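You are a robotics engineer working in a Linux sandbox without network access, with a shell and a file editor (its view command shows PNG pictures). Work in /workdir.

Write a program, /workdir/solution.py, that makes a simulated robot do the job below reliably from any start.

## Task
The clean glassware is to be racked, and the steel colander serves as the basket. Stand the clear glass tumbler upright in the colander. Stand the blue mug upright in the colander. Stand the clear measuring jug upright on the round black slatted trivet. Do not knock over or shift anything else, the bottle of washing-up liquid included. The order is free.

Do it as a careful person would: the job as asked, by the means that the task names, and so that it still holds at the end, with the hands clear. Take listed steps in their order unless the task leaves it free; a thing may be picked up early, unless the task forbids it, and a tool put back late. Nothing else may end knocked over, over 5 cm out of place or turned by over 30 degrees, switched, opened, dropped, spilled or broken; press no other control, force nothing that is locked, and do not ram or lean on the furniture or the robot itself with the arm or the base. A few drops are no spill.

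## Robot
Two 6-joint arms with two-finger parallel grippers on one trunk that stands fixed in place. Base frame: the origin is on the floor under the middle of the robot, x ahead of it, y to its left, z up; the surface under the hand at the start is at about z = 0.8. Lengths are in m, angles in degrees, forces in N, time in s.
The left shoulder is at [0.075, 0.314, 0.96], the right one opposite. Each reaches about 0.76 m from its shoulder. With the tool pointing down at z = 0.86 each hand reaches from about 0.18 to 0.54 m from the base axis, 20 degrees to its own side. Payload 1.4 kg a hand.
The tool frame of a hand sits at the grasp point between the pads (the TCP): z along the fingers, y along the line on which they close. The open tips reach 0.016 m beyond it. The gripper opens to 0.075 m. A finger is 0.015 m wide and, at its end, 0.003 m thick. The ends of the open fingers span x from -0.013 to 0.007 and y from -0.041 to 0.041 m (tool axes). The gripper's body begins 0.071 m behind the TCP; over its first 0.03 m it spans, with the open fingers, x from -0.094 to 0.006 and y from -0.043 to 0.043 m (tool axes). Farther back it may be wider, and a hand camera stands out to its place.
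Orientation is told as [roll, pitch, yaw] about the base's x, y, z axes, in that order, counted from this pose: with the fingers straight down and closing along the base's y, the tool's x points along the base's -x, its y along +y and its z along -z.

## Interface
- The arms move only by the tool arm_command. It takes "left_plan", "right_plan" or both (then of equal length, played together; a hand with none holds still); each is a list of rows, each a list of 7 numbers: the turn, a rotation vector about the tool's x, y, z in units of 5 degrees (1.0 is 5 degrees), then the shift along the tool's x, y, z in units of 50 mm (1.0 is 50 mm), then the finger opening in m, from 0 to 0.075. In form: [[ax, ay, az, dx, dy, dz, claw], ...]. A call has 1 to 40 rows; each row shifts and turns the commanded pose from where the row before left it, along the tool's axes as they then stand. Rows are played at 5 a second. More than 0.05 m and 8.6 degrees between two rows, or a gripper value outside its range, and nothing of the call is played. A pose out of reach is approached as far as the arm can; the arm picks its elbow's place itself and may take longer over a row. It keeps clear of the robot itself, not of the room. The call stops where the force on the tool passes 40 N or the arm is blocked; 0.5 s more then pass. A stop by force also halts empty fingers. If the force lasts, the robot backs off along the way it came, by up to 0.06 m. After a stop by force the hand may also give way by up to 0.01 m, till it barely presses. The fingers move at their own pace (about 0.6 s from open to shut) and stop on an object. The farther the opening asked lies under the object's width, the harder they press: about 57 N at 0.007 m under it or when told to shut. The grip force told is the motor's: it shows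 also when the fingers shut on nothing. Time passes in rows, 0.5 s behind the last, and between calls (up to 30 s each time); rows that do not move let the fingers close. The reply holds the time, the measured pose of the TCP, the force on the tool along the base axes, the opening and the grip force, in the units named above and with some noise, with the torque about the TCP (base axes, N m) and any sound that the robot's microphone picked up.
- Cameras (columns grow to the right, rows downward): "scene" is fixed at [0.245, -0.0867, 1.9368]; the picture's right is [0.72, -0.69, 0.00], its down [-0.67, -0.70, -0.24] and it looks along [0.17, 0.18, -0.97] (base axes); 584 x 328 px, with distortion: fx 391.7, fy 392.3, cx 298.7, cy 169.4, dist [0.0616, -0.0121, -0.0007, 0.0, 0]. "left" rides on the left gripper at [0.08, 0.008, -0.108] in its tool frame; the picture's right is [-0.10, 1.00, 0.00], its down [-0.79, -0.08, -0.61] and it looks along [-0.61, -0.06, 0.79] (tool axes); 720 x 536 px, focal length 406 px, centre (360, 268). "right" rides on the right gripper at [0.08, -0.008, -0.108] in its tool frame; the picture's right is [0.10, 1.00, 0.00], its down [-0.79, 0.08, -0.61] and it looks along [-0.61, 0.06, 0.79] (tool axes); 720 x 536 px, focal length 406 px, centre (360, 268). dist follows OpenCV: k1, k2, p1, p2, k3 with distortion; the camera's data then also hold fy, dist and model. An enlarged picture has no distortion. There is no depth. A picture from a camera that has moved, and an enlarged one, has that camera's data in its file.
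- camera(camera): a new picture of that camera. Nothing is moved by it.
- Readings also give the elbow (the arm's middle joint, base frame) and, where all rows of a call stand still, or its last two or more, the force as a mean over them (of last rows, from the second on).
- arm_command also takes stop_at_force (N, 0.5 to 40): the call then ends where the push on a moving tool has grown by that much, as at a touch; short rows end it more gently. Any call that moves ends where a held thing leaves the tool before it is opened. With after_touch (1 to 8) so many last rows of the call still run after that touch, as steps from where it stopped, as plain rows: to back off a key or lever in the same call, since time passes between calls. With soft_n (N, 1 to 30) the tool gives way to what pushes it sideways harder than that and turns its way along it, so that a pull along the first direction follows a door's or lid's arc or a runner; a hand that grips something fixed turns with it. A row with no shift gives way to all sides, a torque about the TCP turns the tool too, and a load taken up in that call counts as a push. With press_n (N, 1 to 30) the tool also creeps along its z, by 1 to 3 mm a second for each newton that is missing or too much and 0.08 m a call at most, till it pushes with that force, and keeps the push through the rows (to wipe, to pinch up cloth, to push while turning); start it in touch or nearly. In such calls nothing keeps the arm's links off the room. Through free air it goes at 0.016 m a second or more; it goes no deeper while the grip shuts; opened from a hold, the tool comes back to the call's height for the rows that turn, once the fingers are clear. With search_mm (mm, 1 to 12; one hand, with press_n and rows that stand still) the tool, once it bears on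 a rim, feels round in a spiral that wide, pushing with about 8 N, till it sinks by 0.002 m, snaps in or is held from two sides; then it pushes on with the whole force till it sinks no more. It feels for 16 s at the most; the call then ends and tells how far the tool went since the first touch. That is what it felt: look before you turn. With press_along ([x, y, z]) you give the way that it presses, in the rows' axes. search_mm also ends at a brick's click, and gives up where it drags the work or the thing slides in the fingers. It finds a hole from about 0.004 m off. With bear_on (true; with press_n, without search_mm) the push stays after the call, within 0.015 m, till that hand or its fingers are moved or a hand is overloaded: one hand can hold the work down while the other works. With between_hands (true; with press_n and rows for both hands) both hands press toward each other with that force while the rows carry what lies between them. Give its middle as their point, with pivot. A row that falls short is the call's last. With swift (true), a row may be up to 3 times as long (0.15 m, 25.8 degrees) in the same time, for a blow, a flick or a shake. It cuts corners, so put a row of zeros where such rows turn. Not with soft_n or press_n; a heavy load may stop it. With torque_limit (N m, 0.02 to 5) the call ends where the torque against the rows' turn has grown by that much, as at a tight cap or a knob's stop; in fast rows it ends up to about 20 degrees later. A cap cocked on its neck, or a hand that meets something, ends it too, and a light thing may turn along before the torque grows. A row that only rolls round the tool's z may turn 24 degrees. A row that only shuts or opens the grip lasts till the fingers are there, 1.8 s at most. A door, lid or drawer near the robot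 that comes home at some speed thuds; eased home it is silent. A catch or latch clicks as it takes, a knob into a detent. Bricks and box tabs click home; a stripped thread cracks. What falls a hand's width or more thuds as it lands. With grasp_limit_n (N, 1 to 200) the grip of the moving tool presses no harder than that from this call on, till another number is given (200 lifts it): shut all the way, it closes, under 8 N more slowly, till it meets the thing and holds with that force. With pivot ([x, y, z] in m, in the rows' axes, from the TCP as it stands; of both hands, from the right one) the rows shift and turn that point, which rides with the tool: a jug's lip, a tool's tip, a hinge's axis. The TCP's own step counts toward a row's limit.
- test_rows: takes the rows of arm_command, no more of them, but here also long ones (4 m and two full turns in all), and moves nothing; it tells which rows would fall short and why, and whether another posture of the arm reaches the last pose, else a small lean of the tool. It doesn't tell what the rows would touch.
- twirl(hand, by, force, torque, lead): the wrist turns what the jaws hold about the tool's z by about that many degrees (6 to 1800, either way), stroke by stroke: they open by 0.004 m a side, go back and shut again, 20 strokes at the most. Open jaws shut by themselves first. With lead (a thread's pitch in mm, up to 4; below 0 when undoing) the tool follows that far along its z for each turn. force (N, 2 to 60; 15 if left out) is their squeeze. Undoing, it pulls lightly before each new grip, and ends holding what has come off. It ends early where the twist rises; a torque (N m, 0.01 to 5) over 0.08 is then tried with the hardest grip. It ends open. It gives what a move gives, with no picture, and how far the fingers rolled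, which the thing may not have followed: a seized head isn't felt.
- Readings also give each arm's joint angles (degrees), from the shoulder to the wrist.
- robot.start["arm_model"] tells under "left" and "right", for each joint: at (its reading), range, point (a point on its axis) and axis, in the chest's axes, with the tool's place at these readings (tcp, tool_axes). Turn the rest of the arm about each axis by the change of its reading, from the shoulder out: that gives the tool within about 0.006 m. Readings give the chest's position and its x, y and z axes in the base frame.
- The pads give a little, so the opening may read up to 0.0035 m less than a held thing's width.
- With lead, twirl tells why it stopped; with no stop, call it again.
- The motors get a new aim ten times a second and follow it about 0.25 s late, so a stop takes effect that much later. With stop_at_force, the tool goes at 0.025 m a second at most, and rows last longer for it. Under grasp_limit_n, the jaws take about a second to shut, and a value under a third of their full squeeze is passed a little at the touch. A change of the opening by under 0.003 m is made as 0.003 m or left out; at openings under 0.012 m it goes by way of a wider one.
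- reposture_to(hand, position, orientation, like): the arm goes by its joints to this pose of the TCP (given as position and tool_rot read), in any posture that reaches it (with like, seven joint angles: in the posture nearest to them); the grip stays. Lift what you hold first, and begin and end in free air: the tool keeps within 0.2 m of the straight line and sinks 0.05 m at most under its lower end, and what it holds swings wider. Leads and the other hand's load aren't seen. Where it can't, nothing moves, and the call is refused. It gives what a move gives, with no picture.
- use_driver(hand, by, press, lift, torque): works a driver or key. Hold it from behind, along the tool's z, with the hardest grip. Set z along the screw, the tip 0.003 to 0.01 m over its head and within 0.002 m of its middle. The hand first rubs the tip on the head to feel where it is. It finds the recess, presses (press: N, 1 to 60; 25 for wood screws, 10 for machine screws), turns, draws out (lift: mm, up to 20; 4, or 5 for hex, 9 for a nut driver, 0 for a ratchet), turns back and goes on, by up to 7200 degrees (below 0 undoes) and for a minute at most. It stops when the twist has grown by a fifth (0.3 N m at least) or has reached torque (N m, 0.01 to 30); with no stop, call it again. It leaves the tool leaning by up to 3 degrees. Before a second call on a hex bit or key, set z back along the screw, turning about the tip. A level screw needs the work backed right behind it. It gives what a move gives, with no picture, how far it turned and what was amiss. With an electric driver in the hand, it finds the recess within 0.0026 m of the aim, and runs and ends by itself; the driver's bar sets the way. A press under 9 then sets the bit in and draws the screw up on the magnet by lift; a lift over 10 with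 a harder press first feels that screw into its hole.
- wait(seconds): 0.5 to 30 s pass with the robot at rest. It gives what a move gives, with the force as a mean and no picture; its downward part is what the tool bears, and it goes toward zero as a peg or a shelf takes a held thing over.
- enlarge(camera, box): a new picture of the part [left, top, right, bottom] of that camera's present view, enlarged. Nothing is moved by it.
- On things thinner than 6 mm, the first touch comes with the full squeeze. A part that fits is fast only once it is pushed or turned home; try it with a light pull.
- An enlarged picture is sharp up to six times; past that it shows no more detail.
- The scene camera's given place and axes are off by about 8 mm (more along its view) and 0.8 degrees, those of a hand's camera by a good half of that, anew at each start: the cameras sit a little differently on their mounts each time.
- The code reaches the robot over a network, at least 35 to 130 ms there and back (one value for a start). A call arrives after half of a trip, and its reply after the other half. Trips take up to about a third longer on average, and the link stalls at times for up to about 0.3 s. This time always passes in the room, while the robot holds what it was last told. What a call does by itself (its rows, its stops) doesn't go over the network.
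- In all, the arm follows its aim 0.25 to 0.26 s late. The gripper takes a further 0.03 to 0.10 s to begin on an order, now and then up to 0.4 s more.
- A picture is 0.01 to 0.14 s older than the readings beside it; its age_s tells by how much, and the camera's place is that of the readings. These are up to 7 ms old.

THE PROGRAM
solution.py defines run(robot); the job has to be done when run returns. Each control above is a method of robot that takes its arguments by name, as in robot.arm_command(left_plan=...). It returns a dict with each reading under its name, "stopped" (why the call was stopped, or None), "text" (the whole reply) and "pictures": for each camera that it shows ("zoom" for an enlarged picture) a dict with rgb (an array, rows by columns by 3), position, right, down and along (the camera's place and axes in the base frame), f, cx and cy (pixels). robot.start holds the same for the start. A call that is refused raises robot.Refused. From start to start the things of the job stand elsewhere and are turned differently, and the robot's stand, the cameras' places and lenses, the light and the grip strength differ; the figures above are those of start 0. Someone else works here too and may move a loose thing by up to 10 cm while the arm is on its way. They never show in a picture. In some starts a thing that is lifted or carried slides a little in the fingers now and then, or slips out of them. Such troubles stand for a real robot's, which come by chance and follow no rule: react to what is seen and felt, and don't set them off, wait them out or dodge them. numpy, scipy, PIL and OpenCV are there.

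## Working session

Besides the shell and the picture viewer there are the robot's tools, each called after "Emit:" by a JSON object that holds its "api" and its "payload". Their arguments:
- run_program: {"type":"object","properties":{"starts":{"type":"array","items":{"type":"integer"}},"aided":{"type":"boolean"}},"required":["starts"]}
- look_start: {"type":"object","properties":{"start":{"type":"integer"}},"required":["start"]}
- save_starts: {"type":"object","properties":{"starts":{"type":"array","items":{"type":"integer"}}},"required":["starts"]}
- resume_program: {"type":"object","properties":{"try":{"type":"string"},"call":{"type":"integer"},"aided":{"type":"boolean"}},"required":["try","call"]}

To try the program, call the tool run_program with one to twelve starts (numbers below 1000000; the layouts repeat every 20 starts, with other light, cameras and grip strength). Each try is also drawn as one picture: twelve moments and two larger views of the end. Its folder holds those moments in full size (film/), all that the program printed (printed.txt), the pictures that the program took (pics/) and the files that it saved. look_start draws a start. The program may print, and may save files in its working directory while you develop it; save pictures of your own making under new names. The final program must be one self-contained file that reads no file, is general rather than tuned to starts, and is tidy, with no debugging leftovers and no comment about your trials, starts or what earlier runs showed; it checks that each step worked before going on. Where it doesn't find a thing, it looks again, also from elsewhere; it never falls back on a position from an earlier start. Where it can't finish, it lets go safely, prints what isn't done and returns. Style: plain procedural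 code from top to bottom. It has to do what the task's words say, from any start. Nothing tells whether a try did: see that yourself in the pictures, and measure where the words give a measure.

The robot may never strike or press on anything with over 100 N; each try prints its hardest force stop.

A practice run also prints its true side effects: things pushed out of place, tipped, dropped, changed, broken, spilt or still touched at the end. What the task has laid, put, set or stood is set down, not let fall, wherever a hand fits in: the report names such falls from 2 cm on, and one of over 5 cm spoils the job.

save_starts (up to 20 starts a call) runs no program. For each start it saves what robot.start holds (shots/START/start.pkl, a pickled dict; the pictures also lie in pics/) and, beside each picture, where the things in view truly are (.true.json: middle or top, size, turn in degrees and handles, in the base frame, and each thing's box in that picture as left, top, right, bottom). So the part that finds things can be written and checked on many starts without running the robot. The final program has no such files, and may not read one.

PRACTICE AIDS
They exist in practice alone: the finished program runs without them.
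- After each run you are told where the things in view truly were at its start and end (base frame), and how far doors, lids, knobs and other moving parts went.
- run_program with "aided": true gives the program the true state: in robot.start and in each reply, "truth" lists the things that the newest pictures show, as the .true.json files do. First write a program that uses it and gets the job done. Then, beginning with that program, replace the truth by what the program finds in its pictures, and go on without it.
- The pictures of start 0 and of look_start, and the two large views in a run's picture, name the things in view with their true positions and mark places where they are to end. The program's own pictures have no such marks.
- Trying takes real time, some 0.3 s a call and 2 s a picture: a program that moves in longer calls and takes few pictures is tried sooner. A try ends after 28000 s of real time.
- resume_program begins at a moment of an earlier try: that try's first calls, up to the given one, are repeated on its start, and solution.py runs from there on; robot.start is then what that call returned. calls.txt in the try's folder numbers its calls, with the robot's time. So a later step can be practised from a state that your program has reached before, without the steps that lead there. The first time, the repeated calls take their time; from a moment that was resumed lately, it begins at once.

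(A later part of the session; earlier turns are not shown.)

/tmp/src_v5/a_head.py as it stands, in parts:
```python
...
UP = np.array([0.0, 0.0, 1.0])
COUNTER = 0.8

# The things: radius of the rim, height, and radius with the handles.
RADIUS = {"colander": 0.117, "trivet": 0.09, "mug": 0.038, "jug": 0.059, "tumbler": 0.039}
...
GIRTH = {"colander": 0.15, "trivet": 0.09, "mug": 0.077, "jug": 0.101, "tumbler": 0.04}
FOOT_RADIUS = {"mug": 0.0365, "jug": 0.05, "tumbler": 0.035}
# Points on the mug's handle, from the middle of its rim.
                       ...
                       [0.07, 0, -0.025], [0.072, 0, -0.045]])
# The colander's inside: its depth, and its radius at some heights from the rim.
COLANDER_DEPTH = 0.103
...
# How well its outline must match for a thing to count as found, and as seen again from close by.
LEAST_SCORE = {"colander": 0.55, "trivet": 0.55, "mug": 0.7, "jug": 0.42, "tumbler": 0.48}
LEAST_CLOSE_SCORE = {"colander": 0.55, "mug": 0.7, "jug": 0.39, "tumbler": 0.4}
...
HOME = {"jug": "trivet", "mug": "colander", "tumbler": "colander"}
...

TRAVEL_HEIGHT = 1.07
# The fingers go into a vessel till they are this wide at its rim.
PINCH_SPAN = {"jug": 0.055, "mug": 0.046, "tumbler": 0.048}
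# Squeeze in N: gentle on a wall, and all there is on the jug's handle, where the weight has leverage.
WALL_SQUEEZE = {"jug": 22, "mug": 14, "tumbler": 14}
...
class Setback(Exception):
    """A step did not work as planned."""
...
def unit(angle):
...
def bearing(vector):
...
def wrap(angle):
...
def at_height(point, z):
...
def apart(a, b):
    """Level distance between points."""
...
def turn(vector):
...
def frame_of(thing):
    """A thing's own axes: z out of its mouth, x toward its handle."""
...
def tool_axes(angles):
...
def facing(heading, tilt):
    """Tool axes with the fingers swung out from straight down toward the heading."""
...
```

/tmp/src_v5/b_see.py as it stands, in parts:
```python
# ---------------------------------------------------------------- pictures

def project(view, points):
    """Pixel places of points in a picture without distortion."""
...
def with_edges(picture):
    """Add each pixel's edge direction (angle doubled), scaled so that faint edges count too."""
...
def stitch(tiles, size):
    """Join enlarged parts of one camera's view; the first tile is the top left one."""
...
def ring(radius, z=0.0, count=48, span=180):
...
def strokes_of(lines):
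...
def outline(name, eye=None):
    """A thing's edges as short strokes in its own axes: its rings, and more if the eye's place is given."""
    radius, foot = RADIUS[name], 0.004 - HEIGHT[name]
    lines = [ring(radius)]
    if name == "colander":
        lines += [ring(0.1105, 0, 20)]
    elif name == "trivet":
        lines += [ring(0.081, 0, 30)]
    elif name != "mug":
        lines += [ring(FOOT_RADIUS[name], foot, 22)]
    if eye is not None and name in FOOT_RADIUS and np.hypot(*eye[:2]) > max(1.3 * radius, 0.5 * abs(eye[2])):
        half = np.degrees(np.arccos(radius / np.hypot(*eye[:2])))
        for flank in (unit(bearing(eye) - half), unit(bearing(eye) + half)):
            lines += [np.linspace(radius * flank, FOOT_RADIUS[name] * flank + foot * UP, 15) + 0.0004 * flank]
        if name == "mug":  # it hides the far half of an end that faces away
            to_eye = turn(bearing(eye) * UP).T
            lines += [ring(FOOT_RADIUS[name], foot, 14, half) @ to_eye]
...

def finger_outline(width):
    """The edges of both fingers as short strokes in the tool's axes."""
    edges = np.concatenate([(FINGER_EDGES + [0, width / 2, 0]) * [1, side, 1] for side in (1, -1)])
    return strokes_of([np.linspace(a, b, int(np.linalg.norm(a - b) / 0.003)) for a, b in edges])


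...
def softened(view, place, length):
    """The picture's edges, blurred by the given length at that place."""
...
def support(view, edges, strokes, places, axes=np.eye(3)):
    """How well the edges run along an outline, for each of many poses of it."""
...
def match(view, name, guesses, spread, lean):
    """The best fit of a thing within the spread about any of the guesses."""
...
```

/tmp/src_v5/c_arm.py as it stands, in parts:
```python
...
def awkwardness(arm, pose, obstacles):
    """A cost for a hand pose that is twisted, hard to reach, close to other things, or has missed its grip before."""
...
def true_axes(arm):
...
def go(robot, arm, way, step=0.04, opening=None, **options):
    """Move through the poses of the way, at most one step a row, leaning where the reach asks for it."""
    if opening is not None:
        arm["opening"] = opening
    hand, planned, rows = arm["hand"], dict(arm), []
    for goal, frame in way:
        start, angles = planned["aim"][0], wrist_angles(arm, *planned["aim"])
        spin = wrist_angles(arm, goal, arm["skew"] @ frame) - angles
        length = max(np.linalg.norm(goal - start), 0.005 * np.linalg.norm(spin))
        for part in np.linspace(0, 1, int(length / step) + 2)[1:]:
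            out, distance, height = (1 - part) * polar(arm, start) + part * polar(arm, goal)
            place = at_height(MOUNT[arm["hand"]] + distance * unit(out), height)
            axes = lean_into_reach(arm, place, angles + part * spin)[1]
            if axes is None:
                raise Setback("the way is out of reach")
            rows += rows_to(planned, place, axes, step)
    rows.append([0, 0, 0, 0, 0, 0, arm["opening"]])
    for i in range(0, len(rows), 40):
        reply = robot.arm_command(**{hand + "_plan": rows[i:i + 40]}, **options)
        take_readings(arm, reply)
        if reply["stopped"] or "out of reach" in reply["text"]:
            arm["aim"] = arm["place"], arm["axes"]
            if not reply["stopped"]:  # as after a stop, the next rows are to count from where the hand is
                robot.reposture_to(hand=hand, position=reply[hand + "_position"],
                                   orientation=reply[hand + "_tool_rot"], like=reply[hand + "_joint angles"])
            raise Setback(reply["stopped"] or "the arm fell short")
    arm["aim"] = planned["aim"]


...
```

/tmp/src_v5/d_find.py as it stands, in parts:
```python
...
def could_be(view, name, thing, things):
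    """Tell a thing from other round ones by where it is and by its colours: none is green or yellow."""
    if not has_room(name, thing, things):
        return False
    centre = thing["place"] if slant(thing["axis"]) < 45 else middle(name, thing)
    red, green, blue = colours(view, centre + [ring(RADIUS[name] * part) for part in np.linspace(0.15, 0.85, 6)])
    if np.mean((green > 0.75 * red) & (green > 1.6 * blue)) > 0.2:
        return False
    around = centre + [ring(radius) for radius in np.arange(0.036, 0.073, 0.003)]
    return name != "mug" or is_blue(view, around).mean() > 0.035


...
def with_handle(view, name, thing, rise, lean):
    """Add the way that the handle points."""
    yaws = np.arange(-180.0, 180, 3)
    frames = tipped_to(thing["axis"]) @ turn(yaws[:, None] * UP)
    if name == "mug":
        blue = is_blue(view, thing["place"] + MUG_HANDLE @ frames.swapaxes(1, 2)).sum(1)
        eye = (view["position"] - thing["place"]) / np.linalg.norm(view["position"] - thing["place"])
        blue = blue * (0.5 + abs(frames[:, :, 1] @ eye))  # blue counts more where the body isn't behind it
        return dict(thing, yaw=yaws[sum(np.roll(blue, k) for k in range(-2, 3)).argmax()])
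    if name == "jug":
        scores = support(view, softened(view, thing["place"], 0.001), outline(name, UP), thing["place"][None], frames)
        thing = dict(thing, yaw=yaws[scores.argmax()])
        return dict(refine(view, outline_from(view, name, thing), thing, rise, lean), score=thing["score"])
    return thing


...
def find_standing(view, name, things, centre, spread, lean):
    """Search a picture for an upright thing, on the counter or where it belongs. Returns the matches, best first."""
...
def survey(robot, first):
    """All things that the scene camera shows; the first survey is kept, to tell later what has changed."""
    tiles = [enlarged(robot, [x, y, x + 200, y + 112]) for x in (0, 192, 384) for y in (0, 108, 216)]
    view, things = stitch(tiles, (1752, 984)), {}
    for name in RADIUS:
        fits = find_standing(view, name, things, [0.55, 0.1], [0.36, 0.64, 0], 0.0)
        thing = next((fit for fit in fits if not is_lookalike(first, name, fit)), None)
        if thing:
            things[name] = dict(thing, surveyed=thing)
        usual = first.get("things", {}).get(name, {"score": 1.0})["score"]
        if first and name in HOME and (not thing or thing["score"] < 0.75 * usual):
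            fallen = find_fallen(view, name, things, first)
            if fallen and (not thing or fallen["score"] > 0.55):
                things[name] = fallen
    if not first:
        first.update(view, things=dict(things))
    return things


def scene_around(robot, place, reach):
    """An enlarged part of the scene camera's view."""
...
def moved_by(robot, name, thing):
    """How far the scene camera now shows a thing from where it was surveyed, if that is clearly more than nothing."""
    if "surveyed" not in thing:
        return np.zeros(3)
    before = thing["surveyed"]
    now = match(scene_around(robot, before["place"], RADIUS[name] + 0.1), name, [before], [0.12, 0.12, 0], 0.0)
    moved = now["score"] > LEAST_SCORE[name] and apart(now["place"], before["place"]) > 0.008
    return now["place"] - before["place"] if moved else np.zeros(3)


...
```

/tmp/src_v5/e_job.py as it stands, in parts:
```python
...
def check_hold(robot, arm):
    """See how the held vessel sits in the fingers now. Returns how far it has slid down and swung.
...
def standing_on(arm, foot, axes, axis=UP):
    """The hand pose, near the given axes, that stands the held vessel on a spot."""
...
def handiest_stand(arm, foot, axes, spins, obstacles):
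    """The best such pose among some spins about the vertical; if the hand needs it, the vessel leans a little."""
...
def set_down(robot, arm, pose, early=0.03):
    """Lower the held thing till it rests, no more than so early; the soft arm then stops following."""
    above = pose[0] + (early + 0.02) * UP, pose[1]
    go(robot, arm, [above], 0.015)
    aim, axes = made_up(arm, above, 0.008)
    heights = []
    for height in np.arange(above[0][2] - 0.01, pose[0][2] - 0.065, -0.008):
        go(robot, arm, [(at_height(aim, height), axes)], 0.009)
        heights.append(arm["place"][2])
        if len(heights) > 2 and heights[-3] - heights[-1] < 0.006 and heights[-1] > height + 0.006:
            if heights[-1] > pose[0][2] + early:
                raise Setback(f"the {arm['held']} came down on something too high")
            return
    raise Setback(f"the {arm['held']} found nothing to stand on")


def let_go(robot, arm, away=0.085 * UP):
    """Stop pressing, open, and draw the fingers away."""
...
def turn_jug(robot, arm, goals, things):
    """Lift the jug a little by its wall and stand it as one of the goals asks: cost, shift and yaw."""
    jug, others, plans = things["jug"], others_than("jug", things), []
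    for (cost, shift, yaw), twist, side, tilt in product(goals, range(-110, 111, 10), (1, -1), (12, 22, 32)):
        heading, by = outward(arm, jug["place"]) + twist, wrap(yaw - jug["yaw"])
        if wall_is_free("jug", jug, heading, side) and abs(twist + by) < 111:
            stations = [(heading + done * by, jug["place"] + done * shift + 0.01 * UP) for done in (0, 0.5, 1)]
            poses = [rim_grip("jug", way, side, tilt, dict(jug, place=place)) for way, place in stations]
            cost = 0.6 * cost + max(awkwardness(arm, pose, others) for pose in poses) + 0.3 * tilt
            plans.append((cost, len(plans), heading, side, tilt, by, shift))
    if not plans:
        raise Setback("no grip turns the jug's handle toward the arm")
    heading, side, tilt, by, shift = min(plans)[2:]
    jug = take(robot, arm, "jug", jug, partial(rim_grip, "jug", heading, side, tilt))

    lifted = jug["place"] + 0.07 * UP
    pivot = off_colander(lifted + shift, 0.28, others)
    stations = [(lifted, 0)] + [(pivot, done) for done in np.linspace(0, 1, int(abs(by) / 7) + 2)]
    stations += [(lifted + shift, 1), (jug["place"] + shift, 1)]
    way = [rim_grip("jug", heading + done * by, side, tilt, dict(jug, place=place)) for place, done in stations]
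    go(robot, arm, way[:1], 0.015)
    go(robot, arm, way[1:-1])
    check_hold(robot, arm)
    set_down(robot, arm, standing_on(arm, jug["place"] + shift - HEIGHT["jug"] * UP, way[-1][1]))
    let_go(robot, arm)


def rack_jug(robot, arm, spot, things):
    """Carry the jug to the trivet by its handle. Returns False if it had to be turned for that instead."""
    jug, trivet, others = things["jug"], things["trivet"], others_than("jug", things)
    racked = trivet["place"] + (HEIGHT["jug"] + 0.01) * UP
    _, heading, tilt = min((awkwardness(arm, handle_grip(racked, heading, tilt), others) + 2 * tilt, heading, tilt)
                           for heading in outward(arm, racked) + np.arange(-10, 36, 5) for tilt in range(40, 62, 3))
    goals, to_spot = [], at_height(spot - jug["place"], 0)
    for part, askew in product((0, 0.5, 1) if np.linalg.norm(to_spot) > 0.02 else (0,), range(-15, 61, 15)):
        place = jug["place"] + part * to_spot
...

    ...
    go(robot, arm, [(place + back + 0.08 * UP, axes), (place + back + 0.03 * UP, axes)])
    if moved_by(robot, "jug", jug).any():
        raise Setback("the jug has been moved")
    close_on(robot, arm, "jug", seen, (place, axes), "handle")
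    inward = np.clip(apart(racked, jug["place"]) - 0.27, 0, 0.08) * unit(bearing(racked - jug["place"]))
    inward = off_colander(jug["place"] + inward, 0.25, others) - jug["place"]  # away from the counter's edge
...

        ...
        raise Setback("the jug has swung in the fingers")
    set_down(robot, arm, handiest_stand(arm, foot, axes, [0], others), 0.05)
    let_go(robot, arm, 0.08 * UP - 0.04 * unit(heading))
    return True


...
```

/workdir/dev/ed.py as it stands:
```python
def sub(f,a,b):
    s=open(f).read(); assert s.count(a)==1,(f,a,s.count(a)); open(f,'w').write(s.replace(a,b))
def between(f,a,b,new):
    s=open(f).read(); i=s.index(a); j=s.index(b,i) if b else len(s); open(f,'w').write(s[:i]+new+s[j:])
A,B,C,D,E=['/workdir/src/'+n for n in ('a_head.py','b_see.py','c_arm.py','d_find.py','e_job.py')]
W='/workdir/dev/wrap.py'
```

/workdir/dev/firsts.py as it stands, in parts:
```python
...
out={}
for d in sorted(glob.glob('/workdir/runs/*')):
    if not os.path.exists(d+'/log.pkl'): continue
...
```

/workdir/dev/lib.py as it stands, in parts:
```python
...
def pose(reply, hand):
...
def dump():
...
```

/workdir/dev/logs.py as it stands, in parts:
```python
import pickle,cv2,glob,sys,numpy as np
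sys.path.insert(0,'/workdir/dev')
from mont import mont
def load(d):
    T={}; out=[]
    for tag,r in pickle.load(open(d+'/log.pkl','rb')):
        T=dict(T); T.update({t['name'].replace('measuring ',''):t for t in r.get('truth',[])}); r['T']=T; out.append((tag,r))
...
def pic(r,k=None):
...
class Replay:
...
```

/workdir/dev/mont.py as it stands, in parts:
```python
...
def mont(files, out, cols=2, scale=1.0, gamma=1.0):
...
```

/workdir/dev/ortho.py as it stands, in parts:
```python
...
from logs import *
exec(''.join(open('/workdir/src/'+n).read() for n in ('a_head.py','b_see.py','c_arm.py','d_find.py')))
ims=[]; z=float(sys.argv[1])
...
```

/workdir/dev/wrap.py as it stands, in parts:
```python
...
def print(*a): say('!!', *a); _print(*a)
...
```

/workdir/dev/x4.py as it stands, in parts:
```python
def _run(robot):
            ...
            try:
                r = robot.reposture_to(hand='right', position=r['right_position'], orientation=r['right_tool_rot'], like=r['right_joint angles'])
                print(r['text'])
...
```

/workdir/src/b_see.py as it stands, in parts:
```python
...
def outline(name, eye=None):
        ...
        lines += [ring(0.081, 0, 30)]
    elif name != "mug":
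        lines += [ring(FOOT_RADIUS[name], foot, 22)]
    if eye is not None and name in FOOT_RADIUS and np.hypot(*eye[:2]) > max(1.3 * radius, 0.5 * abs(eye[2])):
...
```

View /tmp/f.png

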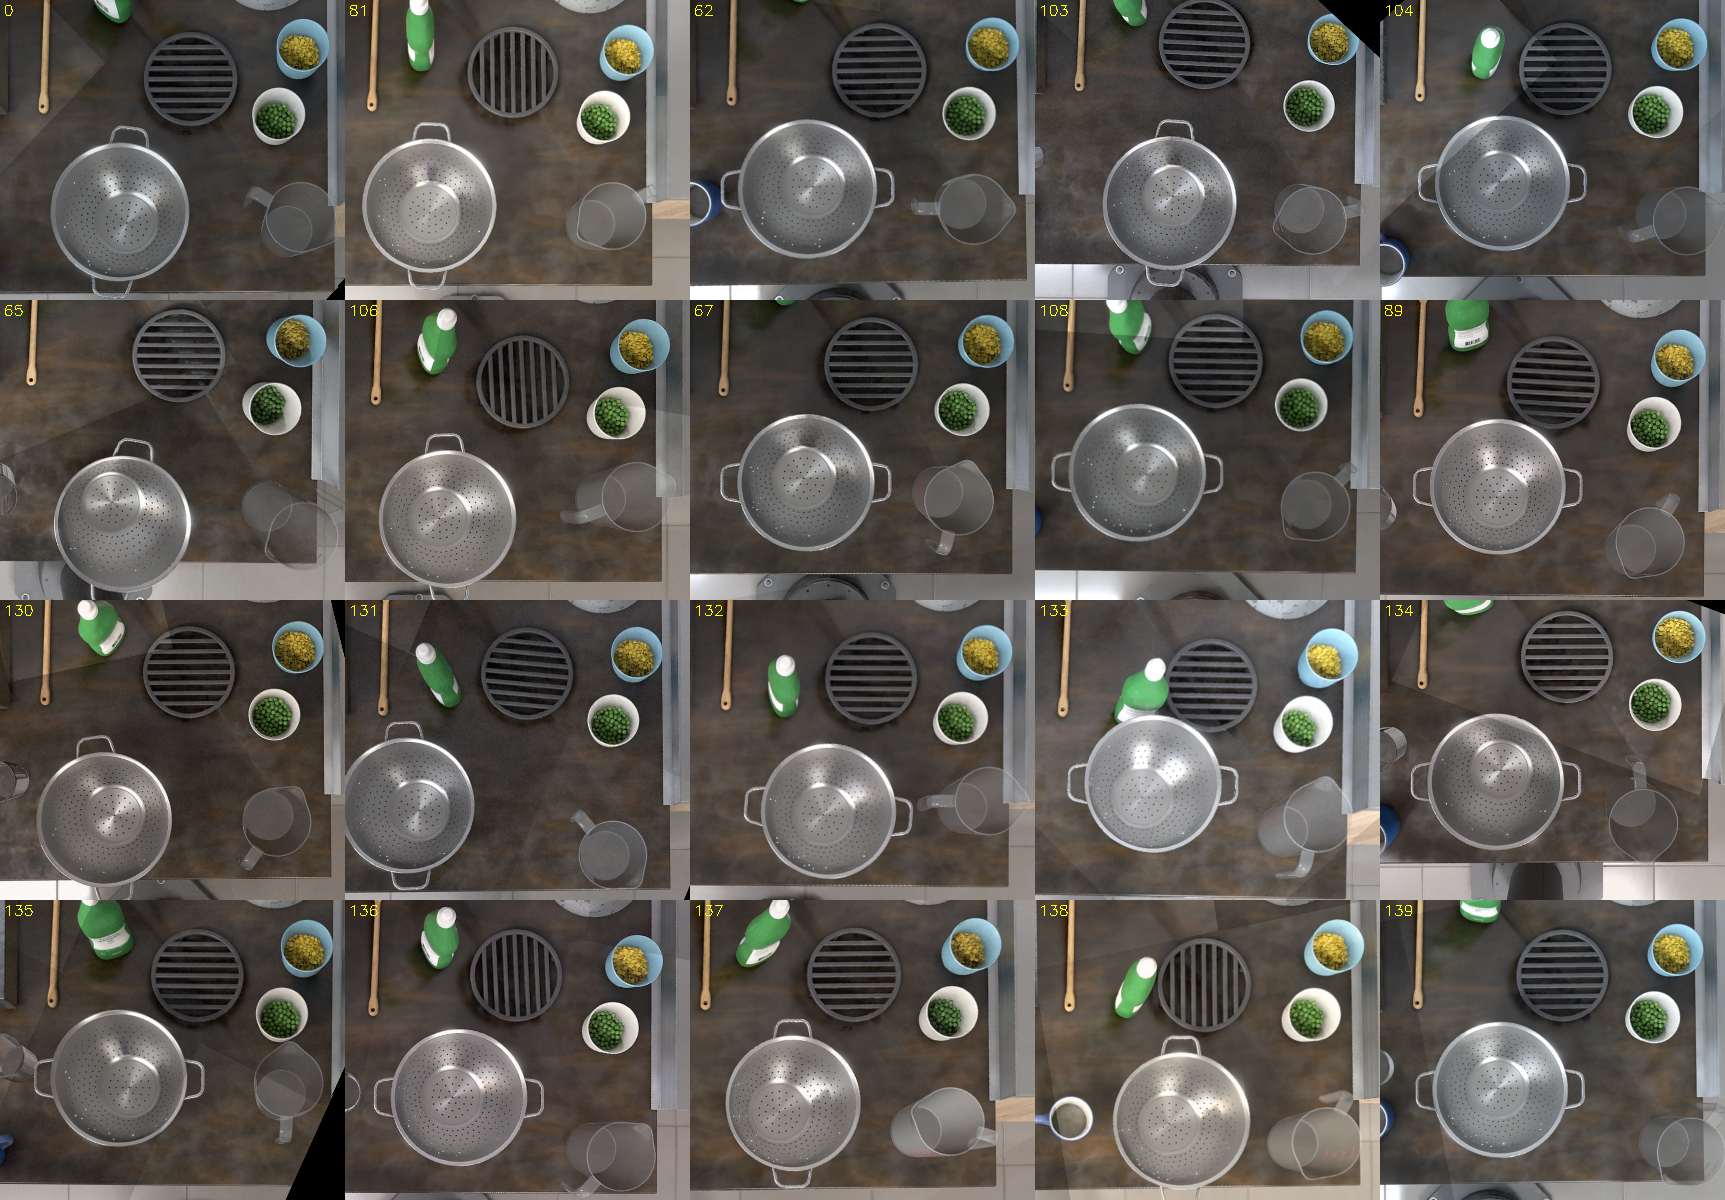

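```bash
cd /workdir && cat > dev/jugs.py <<'EOF'
import sys,glob,os; sys.path.insert(0,'/workdir/dev')
from logs import *
exec(''.join(open('/workdir/src/'+n).read() for n in ('a_head.py','b_see.py','c_arm.py')))
def tp(T,n): t=T[n]; return np.array(t['centre'])-{'mug':.019,'jug':.0145}.get(n,0)*unit(t['yaw'])
for d in sorted(sum([glob.glob('/workdir/runs/'+a) for a in sys.argv[1:]],[])):
    if not os.path.exists(d+'/log.pkl'): continue
    L=[(t,r) for t,r in load(d) if t=='arm_command']
    if not L or 'jug' not in L[-1][1]['T']: continue
    seq=[r for t,r in L if 0.014<r['right_width']<0.03 and r['right_grip_force']>30]
    if not seq: continue
    s=[]
    for r in seq[:4]:
        T=r['T']; ax=tool_axes(r['right_tool_rot']); h=np.array(r['right_position']); o=tp(T,'jug')-h; hd=bearing(ax[:,2])
        s.append(f"h{(h[2]-.885)*1000:.0f} f{(T['jug']['foot_top_z'][0]-.8)*1000:.0f} t{T['jug']['tilt']} y{o@unit(hd+90)*1000:.0f} hd{hd:.0f}")
    e=tp(seq[-1]['T'],'jug')-tp(seq[-1]['T'],'trivet')
    print(d[14:].replace('start',''),' | '.join(s),f"| end {e@unit(hd)*1000:.0f},{e@unit(hd+90)*1000:.0f}",list(seq[0]['pictures']))
EOF
python3 dev/jugs.py '016_*' '018_*' '032_*'
```

```text
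016_62 h1 f0 t0 y-9 hd12 | end -351,-144 []
016_65 h-6 f0 t0 y3 hd5 | h151 f147 t3 y3 hd5 | h145 f148 t3 y0 hd16 | h72 f73 t1 y1 hd17 | end 5,-6 []
016_67 h5 f0 t0 y8 hd-16 | h155 f142 t3 y10 hd-18 | h144 f138 t3 y7 hd33 | h83 f77 t0 y4 hd33 | end 2,0 []
016_71 h-9 f0 t0 y2 hd16 | h145 f142 t3 y1 hd16 | h144 f149 t2 y-1 hd23 | h66 f68 t1 y0 hd23 | end -3,-0 []
016_78 h7 f0 t0 y4 hd10 | h151 f92 t13 y4 hd10 | h146 f93 t10 y3 hd38 | h70 f31 t4 y2 hd40 | end -2,-7 []
016_79 h-3 f0 t0 y2 hd-7 | h156 f151 t2 y2 hd-8 | h146 f143 t3 y1 hd34 | h79 f73 t3 y-4 hd37 | end -1,-7 []
016_81 h3 f0 t0 y-16 hd68 | h160 f151 t2 y-18 hd70 | h148 f152 t5 y2 hd31 | h84 f81 t2 y4 hd29 | end 3,4 []
016_89 h4 f0 t0 y3 hd15 | h155 f144 t2 y2 hd15 | h144 f133 t9 y14 hd38 | h84 f74 t6 y8 hd40 | end -10,-4 []
016_93 h-8 f0 t0 y7 hd-12 | h154 f154 t3 y11 hd-13 | h144 f147 t7 y11 hd34 | h72 f75 t3 y8 hd36 | end -2,-1 []
016_95 h5 f0 t0 y-1 hd-1 | h154 f142 t2 y2 hd-2 | h146 f139 t2 y-1 hd29 | h86 f76 t1 y-3 hd32 | end 7,-3 []
016_96 h8 f0 t1 y-7 hd-43 | h159 f147 t2 y-4 hd-44 | h144 f126 t3 y1 hd34 | h90 f70 t3 y-3 hd34 | end 8,6 []
018_103 h2 f0 t0 y-5 hd12 | h153 f142 t3 y-4 hd13 | h146 f140 t1 y-1 hd32 | h78 f62 t3 y-4 hd34 | end 5,-8 []
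018_104 h-8 f0 t0 y3 hd3 | h152 f151 t3 y3 hd3 | h140 f144 t1 y5 hd36 | h71 f72 t1 y1 hd37 | end -2,-3 []
018_106 h6 f0 t1 y-5 hd12 | h153 f140 t2 y-5 hd13 | h142 f134 t2 y-7 hd14 | h88 f79 t1 y-6 hd14 | end 8,1 []
018_108 h6 f0 t0 y-4 hd42 | h156 f143 t2 y-4 hd43 | end -273,38 []
018_110 h-4 f0 t0 y12 hd-39 | h159 f130 t11 y13 hd-41 | h148 f140 t5 y9 hd13 | h72 f57 t9 y9 hd13 | end -8,2 []
018_114 h0 f0 t0 y1 hd71 | h154 f149 t2 y2 hd69 | h144 f138 t2 y-1 hd32 | h82 f70 t3 y-4 hd34 | end 7,-4 []
018_117 h1 f0 t0 y-3 hd11 | h155 f147 t3 y-3 hd11 | h144 f133 t3 y-3 hd16 | h69 f58 t3 y-2 hd15 | end 1,-1 []
018_62 h-4 f0 t0 y5 hd-11 | h156 f153 t2 y5 hd-11 | h143 f142 t6 y7 hd33 | h78 f77 t1 y4 hd35 | end 4,10 []
032_130 h-4 f0 t0 y9 hd-37 | h158 f153 t3 y11 hd-39 | h143 f149 t9 y8 hd13 | h72 f76 t5 y7 hd15 | end -18,2 []
032_131 h5 f0 t0 y1 hd56 | h156 f145 t2 y-1 hd57 | h143 f127 t4 y2 hd23 | h82 f70 t3 y2 hd23 | end -3,3 []
032_132 h3 f0 t0 y-2 hd3 | h155 f144 t3 y-2 hd4 | h148 f142 t6 y1 hd31 | h85 f80 t2 y-2 hd34 | end -0,-5 []
032_133 h-0 f0 t0 y6 hd-13 | end -237,-209 []
032_134 h-6 f0 t0 y0 hd38 | h156 f153 t3 y-0 hd39 | h147 f144 t2 y-2 hd35 | h77 f71 t3 y-4 hd36 | end 4,-3 []
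032_135 h5 f0 t0 y2 hd-3 | h155 f142 t2 y0 hd-3 | h144 f137 t2 y1 hd28 | h86 f77 t1 y-1 hd29 | end 8,-6 []
032_136 h8 f0 t0 y3 hd6 | h155 f139 t3 y3 hd6 | h142 f130 t5 y7 hd31 | h81 f69 t3 y3 hd31 | end 2,-2 []
032_137 h11 f0 t0 y2 hd34 | h157 f138 t2 y1 hd35 | h147 f112 t7 y-2 hd15 | h77 f49 t4 y-2 hd16 | end -3,3 []
032_138 h11 f0 t0 y5 hd37 | h157 f138 t2 y3 hd38 | h144 f126 t4 y4 hd28 | h87 f71 t1 y1 hd29 | end 4,3 []
032_139 h8 f0 t0 y4 hd41 | h157 f142 t2 y3 hd43 | h150 f139 t4 y8 hd33 | h89 f78 t1 y4 hd35 | end 4,1 []
```

```bash
cd /workdir && diff -r src /tmp/src_v5 && echo same && cat > /tmp/c.py <<'EOF'
import sys,glob,os; sys.path.insert(0,'/workdir/dev')
from logs import *
exec(''.join(open('/workdir/src/'+n).read() for n in ('a_head.py','b_see.py','c_arm.py','d_find.py')))
out=pickle.load(open('/tmp/firsts.pkl','rb')); ims=[]
for n in (134,138):
    tiles=out[n]; T=tiles[-1]['T']; v=stitch([with_edges(pic(t)) for t in tiles],(1752,984))
    c=find_standing(v,'colander',{},[0.55,0.1],[0.36,0.64,0],0.0)[0]; fr=turn(T['colander']['yaw']*UP)
    for s in (1,-1):
        X,Y=np.meshgrid(np.arange(0.165,0.095,-0.0003),np.arange(0.06,-0.06,-0.0003),indexing='ij')
        P=c['place']+np.dstack([s*X,s*Y,0*X-.004])@fr.T
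        im=cv2.remap(v['rgb'],(project(v,P)-0.5).astype(np.float32),None,cv2.INTER_LINEAR)
        for x in np.arange(.1,.161,.01):
            for y in np.arange(-.05,.051,.01): cv2.circle(im,(int((0.06-y)/.0003),int((0.165-x)/.0003)),1,(255,255,0),-1)
        ims.append(im)
mont(ims,'/tmp/f.png',2,1.0,0.75)
EOF
python3 /tmp/c.py
```

```text
same
```

View /tmp/f.png

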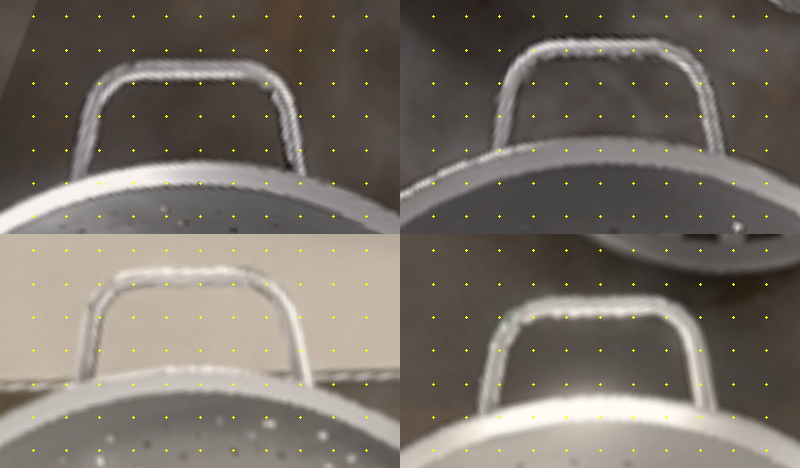

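```bash
cd /workdir && cat > /tmp/e.py <<'EOF'
import sys; sys.path.insert(0,'/workdir/dev')
from ed import *
between(A,'# The things: radius of the rim','FOOT_RADIUS =','''# The things of the job and the cup of peas beside the jug's way: radius of the rim, height, and radius with handles.
RADIUS = {"colander": 0.117, "trivet": 0.09, "peas": 0.047, "mug": 0.038, "jug": 0.059, "tumbler": 0.039}
HEIGHT = {"colander": 0.125, "trivet": 0.018, "peas": 0.075, "mug": 0.095, "jug": 0.145, "tumbler": 0.092}
GIRTH = {"colander": 0.15, "trivet": 0.09, "peas": 0.047, "mug": 0.077, "jug": 0.101, "tumbler": 0.04}
''')
sub(A,'''# The colander's inside:''','''# Points along one of the colander's two handles, likewise.
COLANDER_HANDLE = np.array([[115, -33, -4], [126, -31, -4], [137, -28, -4], [147, -19, -4], [147, -6, -4],
                            [147, 6, -4], [147, 19, -4], [137, 28, -4], [126, 31, -4], [115, 33, -4]]) / 1000
# The colander's inside:''')
sub(A,'LEAST_SCORE = {"colander": 0.55, "trivet": 0.55, ','LEAST_SCORE = {"colander": 0.55, "trivet": 0.55, "peas": 0.55, ')
sub(B,'''def finger_outline(width):''','''def colander_handles():
    return strokes_of([COLANDER_HANDLE, COLANDER_HANDLE * [-1, 1, 1]])


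def finger_outline(width):''')
sub(D,'''and by its colours: none is green or yellow."""''','''and by its colours: only food is green or yellow."""''')
sub(D,'''    if np.mean((green > 0.75 * red) & (green > 1.6 * blue)) > 0.2:
''','''    if name == "peas":
        return np.mean((green > 1.15 * red) & (green > 1.3 * blue)) > 0.2
    if np.mean((green > 0.75 * red) & (green > 1.6 * blue)) > 0.2:
''')
sub(D,'''    if name == "jug":
        scores = support(''','''    if name == "colander":
        scores = support(view, softened(view, thing["place"], 0.002), colander_handles(), thing["place"][None], frames)
        return dict(thing, yaw=yaws[scores.argmax()])
    if name == "jug":
        scores = support(''')
sub(E,'''                for name in RADIUS:
                    if name not in things and''','''                for name in ("colander", "trivet", *HOME):
                    if name not in things and''')
EOF
python3 /tmp/e.py && cat > dev/lanes.py <<'EOF'
import sys,glob,os; sys.path.insert(0,'/workdir/dev')
from logs import *
from multiprocessing import Pool
cv2.setNumThreads(1)
exec(''.join(open('/workdir/src/'+n).read() for n in ('a_head.py','b_see.py','c_arm.py','d_find.py','e_job.py')))
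out=pickle.load(open('/tmp/firsts.pkl','rb'))
def one(n): return n,survey(Replay(out[n]),{}),out[n][-1]['T']
with Pool(2) as p: R=p.map(one,sorted(out))
pickle.dump(R,open('/tmp/things.pkl','wb'))
for n,th,T in R:
    if 'peas' not in th or 'colander' not in th: print(n,'MISSING',list(th)); continue
    d=(th['peas']['place']-th['colander']['place'])-(np.array(T['cup of peas']['centre'])-T['colander']['centre'])
    print(f"{n}: s{th['peas']['score']:.2f} e{d[0]*1000:.0f},{d[1]*1000:.0f} y{wrap(2*(th['colander']['yaw']-T['colander']['yaw']))/2:.0f} n{len(th)}",end=' | ')
EOF
time python3 dev/lanes.py
```

```text
multiprocessing.pool.RemoteTraceback: 
"""
Traceback (most recent call last):
  File "/workdir/dev/lanes.py", line 7, in one
    def one(n): return n,survey(Replay(out[n]),{}),out[n][-1]['T']
                         ~~~~~~^^^^^^^^^^^^^^^^^^^
  File "<string>", line 612, in survey
  File "<string>", line 565, in find_standing
  File "<string>", line 207, in outline
KeyError: 'peas'
"""

The above exception was the direct cause of the following exception:

Traceback (most recent call last):
  File "/workdir/dev/lanes.py", line 8, in <module>
    with Pool(2) as p: R=p.map(one,sorted(out))
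                         ~~~~~^^^^^^^^^^^^^^^^^
KeyError: 'peas'

real	0m7.369s
user	0m10.554s
sys	0m2.325s
```

```bash
cd /workdir && python3 - <<'EOF'
import sys; sys.path.insert(0,'/workdir/dev')
from ed import *
sub(B,'''    elif name != "mug":
        lines += [ring(FOOT''','''    elif name in ("jug", "tumbler"):
        lines += [ring(FOOT''')
EOF
time python3 dev/lanes.py; cat dev/fake.py
```

```text
0: s1.48 e5,1 y1 n6 | 2: s1.94 e-4,-5 y0 n6 | 3: s1.65 e-1,0 y1 n6 | 6: s1.69 e-6,-2 y1 n6 | 7: s1.60 e-5,1 y0 n6 | 11: s1.56 e-8,-4 y1 n6 | 12: s1.64 e-2,4 y1 n6 | 15: s1.65 e0,-1 y0 n6 | 18: s1.51 e2,-3 y-2 n6 | 41: s1.70 e6,1 y2 n6 | 43: s1.44 e-3,-6 y1 n6 | 44: s1.38 e2,-7 y0 n6 | 45: s1.54 e-3,-4 y0 n6 | 46: s1.62 e-1,3 y1 n6 | 48: s1.38 e-4,-4 y0 n6 | 49: s1.49 e-9,-2 y0 n6 | 50: s1.94 e-7,-0 y-1 n6 | 52: s1.45 e-4,-1 y1 n6 | 53: s1.38 e-2,-1 y0 n6 | 54: s1.57 e0,1 y0 n6 | 56: s1.77 e0,2 y0 n6 | 62: s1.35 e7,1 y0 n6 | 64: s1.87 e-2,4 y0 n6 | 65: s1.80 e-4,-1 y0 n6 | 67: s1.66 e-2,-0 y0 n6 | 71: s1.49 e-2,4 y1 n6 | 73: s1.79 e-9,-1 y0 n6 | 74: s1.30 e-1,-1 y0 n6 | 78: s1.81 e-1,0 y1 n6 | 79: s1.93 e-5,0 y0 n6 | 81: s1.69 e-4,7 y-1 n6 | 89: s1.93 e-5,2 y0 n6 | 93: s1.97 e-1,5 y0 n6 | 95: s1.72 e-2,1 y0 n6 | 96: s1.64 e1,3 y0 n6 | 103: s1.95 e-5,3 y1 n6 | 104: s1.71 e3,2 y0 n6 | 106: s1.82 e-2,-1 y1 n6 | 108: s1.47 e-5,-3 y0 n6 | 110: s1.81 e-1,4 y2 n6 | 114: s1.75 e-5,-3 y0 n6 | 117: s1.83 e-9,-5 y-2 n6 | 130: s1.60 e-2,2 y2 n6 | 131: s1.65 e1,1 y1 n6 | 132: s1.74 e-1,3 y-2 n6 | 133: s1.70 e0,-1 y0 n6 | 134: s1.55 e4,2 y0 n6 | 135: s1.54 e-4,-1 y0 n6 | 136: s1.94 e-6,-1 y0 n6 | 137: s1.91 e-0,2 y1 n6 | 138: s1.71 e1,-2 y1 n6 | 139: s1.66 e-2,2 y0 n6 | import sys,time,json,glob; sys.path.insert(0,'dev')
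from data import axis,J
for f in sorted(glob.glob('src/[a-e]_*.py')): exec(open(f).read())
import pickle
np.set_printoptions(precision=3,suppress=True,linewidth=250)
W={}; NOTE=[]
class Fake:
    class Refused(Exception): pass
    def __init__(s,st):
        s.start=st; s.P={h:[np.array(st[h+'_position']),tool_axes(st[h+'_tool_rot'])] for h in MOUNT}; s.held=None; s.t=0; s.w=0.075
    def arm_command(s,**k):
        h='left' if 'left_plan' in k else 'right'; p,R=s.P[h]
        for r in k[h+'_plan']:
            r=np.array(r); assert np.linalg.norm(r[:3])*5<8.6 and np.linalg.norm(r[3:6])<1
            p=p+R@r[3:6]*0.05; R=R@turn(r[:3]*5); s.t+=0.2
        s.t+=0.6; s.P[h]=p,R
        if r[6]==0 and not s.held:
            n=min(HOME,key=lambda n:apart(W[n]['place'],p)); t=W[n]
            s.held=n,R.T@(t['place']-p),R.T@turn(t['yaw']*UP); s.w=0.021 if apart(t['place'],p)>0.075 else 0.005
        if r[6]>0 and s.held: W[s.held[0]]['axis']=UP
        if r[6]>0: s.held=None; s.w=r[6]
        if s.held:
            n,a,A=s.held; q=p+R@a
            z=COUNTER+HEIGHT[n]+(RAISED[n] if apart(q,W[HOME[n]]['place'])<0.1 else 0)
            p=p+max(0,z-q[2])*UP*(slant((R@A)[:,2])<30); W[n].update(thing_at(p+R@a,R@A),tilt=slant((R@A)[:,2]))
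        return {h+'_position':p,h+'_tool_rot':Rotation.from_matrix(R@FINGERS_DOWN).as_euler('xyz',degrees=True),h+'_width':s.w,'stopped':None,'text':''}
def survey(robot,first): return {n:dict(t) for n,t in W.items()}
def hand_view(*a): return None
def scene_around(*a): return None
def match(v,name,*a): return dict(W[name])
def moved_by(*a): return np.zeros(3)
def sight(view,arm,name,g,spread): return dict(W[name])
_c,_l=close_on,let_go
def desc(arm):
    n=F.held[0]; j=abs(wrist_angles(arm,arm['place'],arm['axes']))
    return f"{n[:3]} r{polar(arm,arm['place'])[1]*100:.0f} d{bearing(arm['place']-W[n]['place']):.0f} ro{j[2]:.0f} ti{180-slant(arm['axes'][:,2]):.0f} g{clearance((arm['place'],arm['axes']),others_than(n,W))*1000:.0f}"
def close_on(robot,arm,*a): _c(robot,arm,*a); NOTE.append('| '+desc(arm))
def let_go(robot,arm,*a): NOTE.append('> '+desc(arm)[4:]+f" L{W[F.held[0]]['tilt']:.0f}"); _l(robot,arm,*a)
rng=np.random.default_rng(1); jit=float(sys.argv[1]) if len(sys.argv)>1 else 0
for k in range(int(sys.argv[2]) if len(sys.argv)>2 else 20):
    T={}; k%=20
    for f in glob.glob(f'shots/{k}/pics/*.true.json'):
        j=json.load(open(f)); j=j if isinstance(j,list) else j.get('things',j)
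        T.update({t['name']:t for t in j})
    for n in RADIUS:
        N=J if n=='jug' else n
        W[n]=dict(place=axis(T,N)+HEIGHT[n]*UP,axis=UP,yaw=T[N]['yaw'],score=1,in_scene=True)
    if jit:
      for n in HOME:
        for _ in range(50):
            q=W[n]['place']+jit*rng.uniform(0.3,1)*unit(rng.uniform(0,360))
            if q[0]>0.29 and q[1]>-0.36 and all(apart(q,W[o]['place'])>GIRTH[o]+RADIUS[n] for o in W if o!=n): W[n]['place']=q; W[n]['yaw']=rng.uniform(-180,180); break
    F=Fake(pickle.load(open(f'shots/{k}/start.pkl','rb'))); NOTE.clear(); t0=time.process_time()
    run(F); print(k,f'{F.t:.0f}s cpu {time.process_time()-t0:.1f}',*NOTE)
real	1m12.211s
user	2m9.083s
sys	0m6.852s
```

```bash
cd /workdir && cat > dev/moves.py <<'EOF'
import sys,glob,os; sys.path.insert(0,'/workdir/dev')
from logs import *
cnt=0
for d in sorted(sum([glob.glob('/workdir/runs/'+a) for a in sys.argv[1:]],[])):
    if not os.path.exists(d+'/log.pkl'): continue
    L=[(t,r) for t,r in load(d) if not t.startswith('fn')]
    if 'jug' not in L[-1][1]['T']: continue
    cnt+=1; H={}; tm=0
    for (_,p),(t,r) in zip(L,L[1:]):
        for x in (p,r):
            for h in ('left','right'):
                if h+'_position' in x: H[h,x is p]=np.array(x[h+'_position']),x[h+'_width']
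        tm=r.get('time_s',tm)
        for n,a in p['T'].items():
            if 'centre' not in a: continue
            m=np.subtract(r['T'][n]['centre'],a['centre'])
            if np.hypot(*m[:2])>0.012 and abs(m[2])<0.004 and (n not in ('mug','jug','tumbler') or a['foot_top_z'][0]<.803) and a.get('tilt',0)<5:
                print(d[14:].replace('start',''),n[:9],f't{tm:.0f}',(m[:2]*1000).round().astype(int),end=' | ')
print(cnt)
EOF
python3 dev/moves.py '0*'
```

```text
002_0 jug t7 [-53 -35] | 003_0 tumbler t6 [ 34 -38] | 005_0 colander t22 [-32 -68] | 005_0 colander t23 [ 9 14] | 009_21 jug t4 [69 -4] | 009_26 tumbler t11 [-77   6] | 009_36 jug t17 [59 -9] | 010_15 cup of pe t290 [ 17 -15] | 010_15 cup of pe t295 [13 14] | 010_18 jug t58 [86 20] | 010_7 jug t18 [-31  55] | 011_1 tumbler t5 [-14 -36] | 011_1 tumbler t5 [ -7 -16] | 011_19 tumbler t4 [-9 58] | 011_19 tumbler t6 [-3 21] | 011_2 tumbler t4 [58 13] | 011_2 tumbler t6 [12  3] | 011_2 tumbler t46 [-15  11] | 012_41 jug t24 [-3 14] | 012_44 jug t18 [75  2] | 012_44 jug t26 [16 -1] | 012_45 jug t17 [49 13] | 012_48 jug t58 [23 76] | 012_48 mug t122 [13 -1] | 012_49 jug t24 [-10  10] | 012_49 mug t109 [-37  13] | 012_50 mug t66 [56 17] | 012_53 mug t60 [15 69] | 012_54 jug t57 [61  0] | 015_0 mug t816 [ -7 -14] | 015_12 tumbler t26 [34 20] | 015_12 tumbler t54 [46 20] | 015_12 mug t503 [-5 12] | 016_62 jug t65 [-47 -65] | 016_65 tumbler t174 [-9 16] | 016_71 jug t68 [74 22] | 016_81 mug t121 [-14  -9] | 016_81 mug t123 [ 16 -42] | 016_81 mug t151 [-13 -13] | 016_81 tumbler t223 [-12  -4] | 016_81 tumbler t225 [-9 18] | 016_81 tumbler t249 [-12  -4] | 016_93 jug t21 [ 78 -36] | 016_93 tumbler t141 [ -7 -39] | 016_95 mug t75 [15  4] | 018_103 jug t26 [65 16] | 018_104 jug t22 [41 46] | 018_104 jug t22 [17 19]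 | 018_114 jug t67 [ 73 -35] | 018_114 mug t148 [ 0 12] | 018_114 tumbler t202 [-14  -2] | 018_62 jug t20 [ 55 -28] | 023_108 tumbler t351 [-12  -2] | 024_76 mug t29 [96 22] | 024_81 tumbler t4 [-44 -41] | 024_81 tumbler t8 [-10 -10] | 032_132 jug t20 [-47   1] | 032_132 jug t20 [-13   1] | 032_132 jug t24 [-35   1] | 032_134 mug t175 [32  4] | 032_134 tumbler t260 [-12  26] | 032_138 mug t132 [ 30 -12] | 032_139 jug t27 [56 79] | 105
```

```bash
cd /workdir && cat > /tmp/e.py <<'EOF'
import sys; sys.path.insert(0,'/workdir/dev')
from ed import *
between(D,'    now = match(scene_around(robot, before["place"]','    return now["place"] - before','''    view = scene_around(robot, before["place"], RADIUS[name] + 0.1)
    stayed, now = (match(view, name, [before], [reach, reach, 0], 0.0) for reach in (0.0, 0.12))
    better = apart(now["place"], stayed["place"]) < 0.02 or now["score"] > 1.3 * stayed["score"]
    moved = better and now["score"] > LEAST_SCORE[name] and apart(now["place"], before["place"]) > 0.008
''')
sub(E,'''    lifted = jug["place"] + 0.07 * UP''','''    lifted = jug["place"] + JUG_LIFT * UP''')
sub(A,'''TRAVEL_HEIGHT = 1.07
''','''TRAVEL_HEIGHT = 1.07
# The heavy jug is carried just so high over the counter or the trivet, of which the arm sags by a fifth.
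JUG_LIFT = 0.052
''')
sub(E,'''def rack_jug(robot, arm, spot, things):''','''def jug_lane(robot, start, end, things):
    """Spots for the jug's foot: low between the colander and the peas, or over them unless there is seen to be room."""
    spots, kerbs = np.linspace(start, end, 13) + JUG_LIFT * UP, ("colander", "peas")
    if all(name in things and not moved_by(robot, name, things[name]).any() for name in kerbs):
        handles = things["colander"]["place"] + colander_handles()[:, 0] @ frame_of(things["colander"]).T
        rims = np.vstack([handles] + [things[name]["place"] + ring(RADIUS[name]) for name in kerbs])
        swerves = np.linspace(-0.07, 0.07, 71)
        choices = spots[1:-1, None] + swerves[:, None] * unit(bearing(end - start) + 90)
        room = apart(choices[:, :, None], rims).min(2) - (RADIUS["jug"] + FOOT_RADIUS["jug"]) / 2
        best = np.arange(len(choices)), (np.minimum(room, 0.025) - 0.1 * abs(swerves)).argmax(1)
        if room[best].min() > 0.005 and abs(np.diff(swerves[best[1]], prepend=0, append=0)).max() < 0.04:
            return np.vstack([spots[0], choices[best], spots[-1]])
    return np.array([at_height(spot, COUNTER + HEIGHT["colander"] + 0.035) for spot in spots])


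def carry_jug(robot, arm, spots, goal, tilt, others):
    """Carry the jug's foot along the spots, level, while the hand comes round to the goal heading."""
    begin, plans = bearing(true_axes(arm)[:, 2]), []
    for hurry in (1, 1.5, 2.5, 5):
        headings = begin + wrap(goal - begin) * np.minimum(np.linspace(0, hurry, len(spots)), 1)
        way = [(spot, facing(heading, tilt)) for spot, heading in zip(spots, headings)]
        plans.append((sum(awkwardness(arm, standing_on(arm, *stage), others) for stage in way), hurry, way))
    way = min(plans)[2]
    for leg in (way[:6], way[6:]):
        if check_hold(robot, arm)[1] > 28:
            raise Setback("the jug has swung in the fingers")
        go(robot, arm, [standing_on(arm, *stage) for stage in leg], 0.02)


def rack_jug(robot, arm, spot, things):''')
between(E,'''    inward = np.clip(apart(racked''','''    set_down(robot, arm, handiest_stand(arm, foot, axes, [0], others), 0.05)
    let_go(robot, arm, 0.08''','''    go(robot, arm, [(place + JUG_LIFT * UP, axes)], 0.015)

    # The hand's and the scene camera's views of the jug differ about as their views of the other things do.
    offset = seen["place"] - jug["place"]
    carry_jug(robot, arm, lane + offset, heading, tilt, others)
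    foot = foot + offset + moved_by(robot, "trivet", trivet)
    check_hold(robot, arm)
''')
sub(E,'''    set_down(robot, arm, handiest_stand(arm, foot, axes, [0], others), 0.05)
    let_go(robot, arm, 0.08''','''    set_down(robot, arm, handiest_stand(arm, foot, facing(heading, tilt), [0], others), 0.05)
    let_go(robot, arm, 0.08''')
sub(E,'''    if moved_by(robot, "jug", jug).any():
''','''    foot = trivet["place"] - 0.008 * unit(heading)  # the arm springs forward as the trivet takes the weight
    lane = jug_lane(robot, jug["place"] - HEIGHT["jug"] * UP, foot, things)
    if moved_by(robot, "jug", jug).any():
''')
sub(E,'''    above = pose[0] + (early + 0.02) * UP, pose[1]
''','''    above = pose[0] + np.clip(arm["aim"][0][2] - pose[0][2], early, early + 0.02) * UP, pose[1]
''')
EOF
python3 /tmp/e.py && cat > /tmp/g.py <<'EOF'
import sys,glob,os; sys.path.insert(0,'/workdir/dev')
from logs import *
exec(''.join(open('/workdir/src/'+n).read() for n in ('a_head.py','b_see.py','c_arm.py','d_find.py','e_job.py')))
def moved_by(*a): return np.zeros(3)
R=pickle.load(open('/tmp/things.pkl','rb'))
for n,th,T in R:
    s=th['jug']['place']-HEIGHT['jug']*UP; l=jug_lane(None,s,th['trivet']['place'],th)
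    off=np.array(T['jug']['centre'])-.0145*unit(T['jug']['yaw'])-s
    P=np.vstack([np.linspace(a,b,5) for a,b in zip(l,l[1:])])+off
    c=np.array(T['colander']['centre']); rim=c+np.vstack([ring(.118),1.02*colander_handles()[:,0]@turn(T['colander']['yaw']*UP).T])
    print(f"{n}: {'low' if l[1,2]<.9 else 'HIGH'} p{(apart(P,np.array(T['cup of peas']['centre'])).min()-.048-.052)*1000:.0f} c{(apart(P[:,None],rim).min()-.055)*1000:.0f}",end=' | ')
EOF
python3 /tmp/g.py
```

```text
0: low p22 c43 | 2: low p13 c10 | 3: low p19 c20 | 6: low p23 c79 | 7: low p14 c9 | 11: low p22 c109 | 12: low p18 c18 | 15: low p14 c9 | 18: low p23 c24 | 41: low p25 c73 | 43: low p17 c23 | 44: low p13 c10 | 45: low p23 c50 | 46: low p25 c78 | 48: low p9 c14 | 49: low p13 c10 | 50: low p22 c65 | 52: low p19 c18 | 53: low p15 c9 | 54: low p14 c9 | 56: low p14 c9 | 62: low p16 c7 | 64: low p10 c13 | 65: low p21 c51 | 67: low p12 c11 | 71: low p25 c105 | 73: low p11 c12 | 74: low p12 c12 | 78: low p23 c26 | 79: low p9 c14 | 81: low p26 c72 | 89: low p10 c13 | 93: low p14 c9 | 95: low p12 c11 | 96: low p14 c9 | 103: low p18 c22 | 104: low p15 c8 | 106: low p24 c79 | 108: low p8 c15 | 110: low p24 c63 | 114: low p11 c12 | 117: low p24 c54 | 130: low p27 c60 | 131: low p28 c103 | 132: low p17 c18 | 133: low p11 c12 | 134: low p15 c8 | 135: low p11 c12 | 136: low p13 c10 | 137: low p28 c51 | 138: low p27 c21 | 139: low p16 c8 | 
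```

```bash
cd /workdir && cat > /tmp/b.py <<'EOF'
import sys,glob,os; sys.path.insert(0,'/workdir/dev')
from logs import *
exec(''.join(open('/workdir/src/'+n).read() for n in ('a_head.py','b_see.py','c_arm.py','d_find.py')))
out=pickle.load(open('/tmp/firsts.pkl','rb')); ims=[]
for n in [0,81,62,103,65,130,131,133,134,136,137,139]:
    tiles=out[n]; T=tiles[-1]['T']; v=stitch([with_edges(pic(t)) for t in tiles],(1752,984)); p=np.array(T['cup of peas']['centre'])
    X,Y=np.meshgrid(p[0]+np.arange(0.24,-0.34,-0.002),p[1]+np.arange(1.15,0.4,-0.002),indexing='ij')
    px=(project(v,np.dstack([X,Y,0*X+.87]))-0.5).astype(np.float32); im=cv2.remap(v['rgb'],px,None,cv2.INTER_LINEAR)
    for x in np.arange(-.3,.21,.1):
        for y in np.arange(.5,1.11,.1): cv2.circle(im,(int((1.15-y)/.002),int((0.24-x)/.002)),1,(255,255,0),-1)
    cv2.putText(im,str(n),(3,15),0,.5,(255,255,0),1); ims.append(im)
print(T.get('right burner knob'),p)
mont(ims,'/tmp/f.png',4,1.0,0.65)
EOF
python3 /tmp/b.py
```

```text
{'name': 'right burner knob', 'centre': [0.639, 0.382, 0.851], 'handles': [[0.631, 0.382, 0.851]], 'moves': 'turns', 'axis': [-1.0, 0.0, 0.0], 'pivot': [0.648, 0.382, 0.851], 'now': 0.0, 'shut_open': [0.0, 160.0]} [ 0.63  -0.29   0.838]
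```

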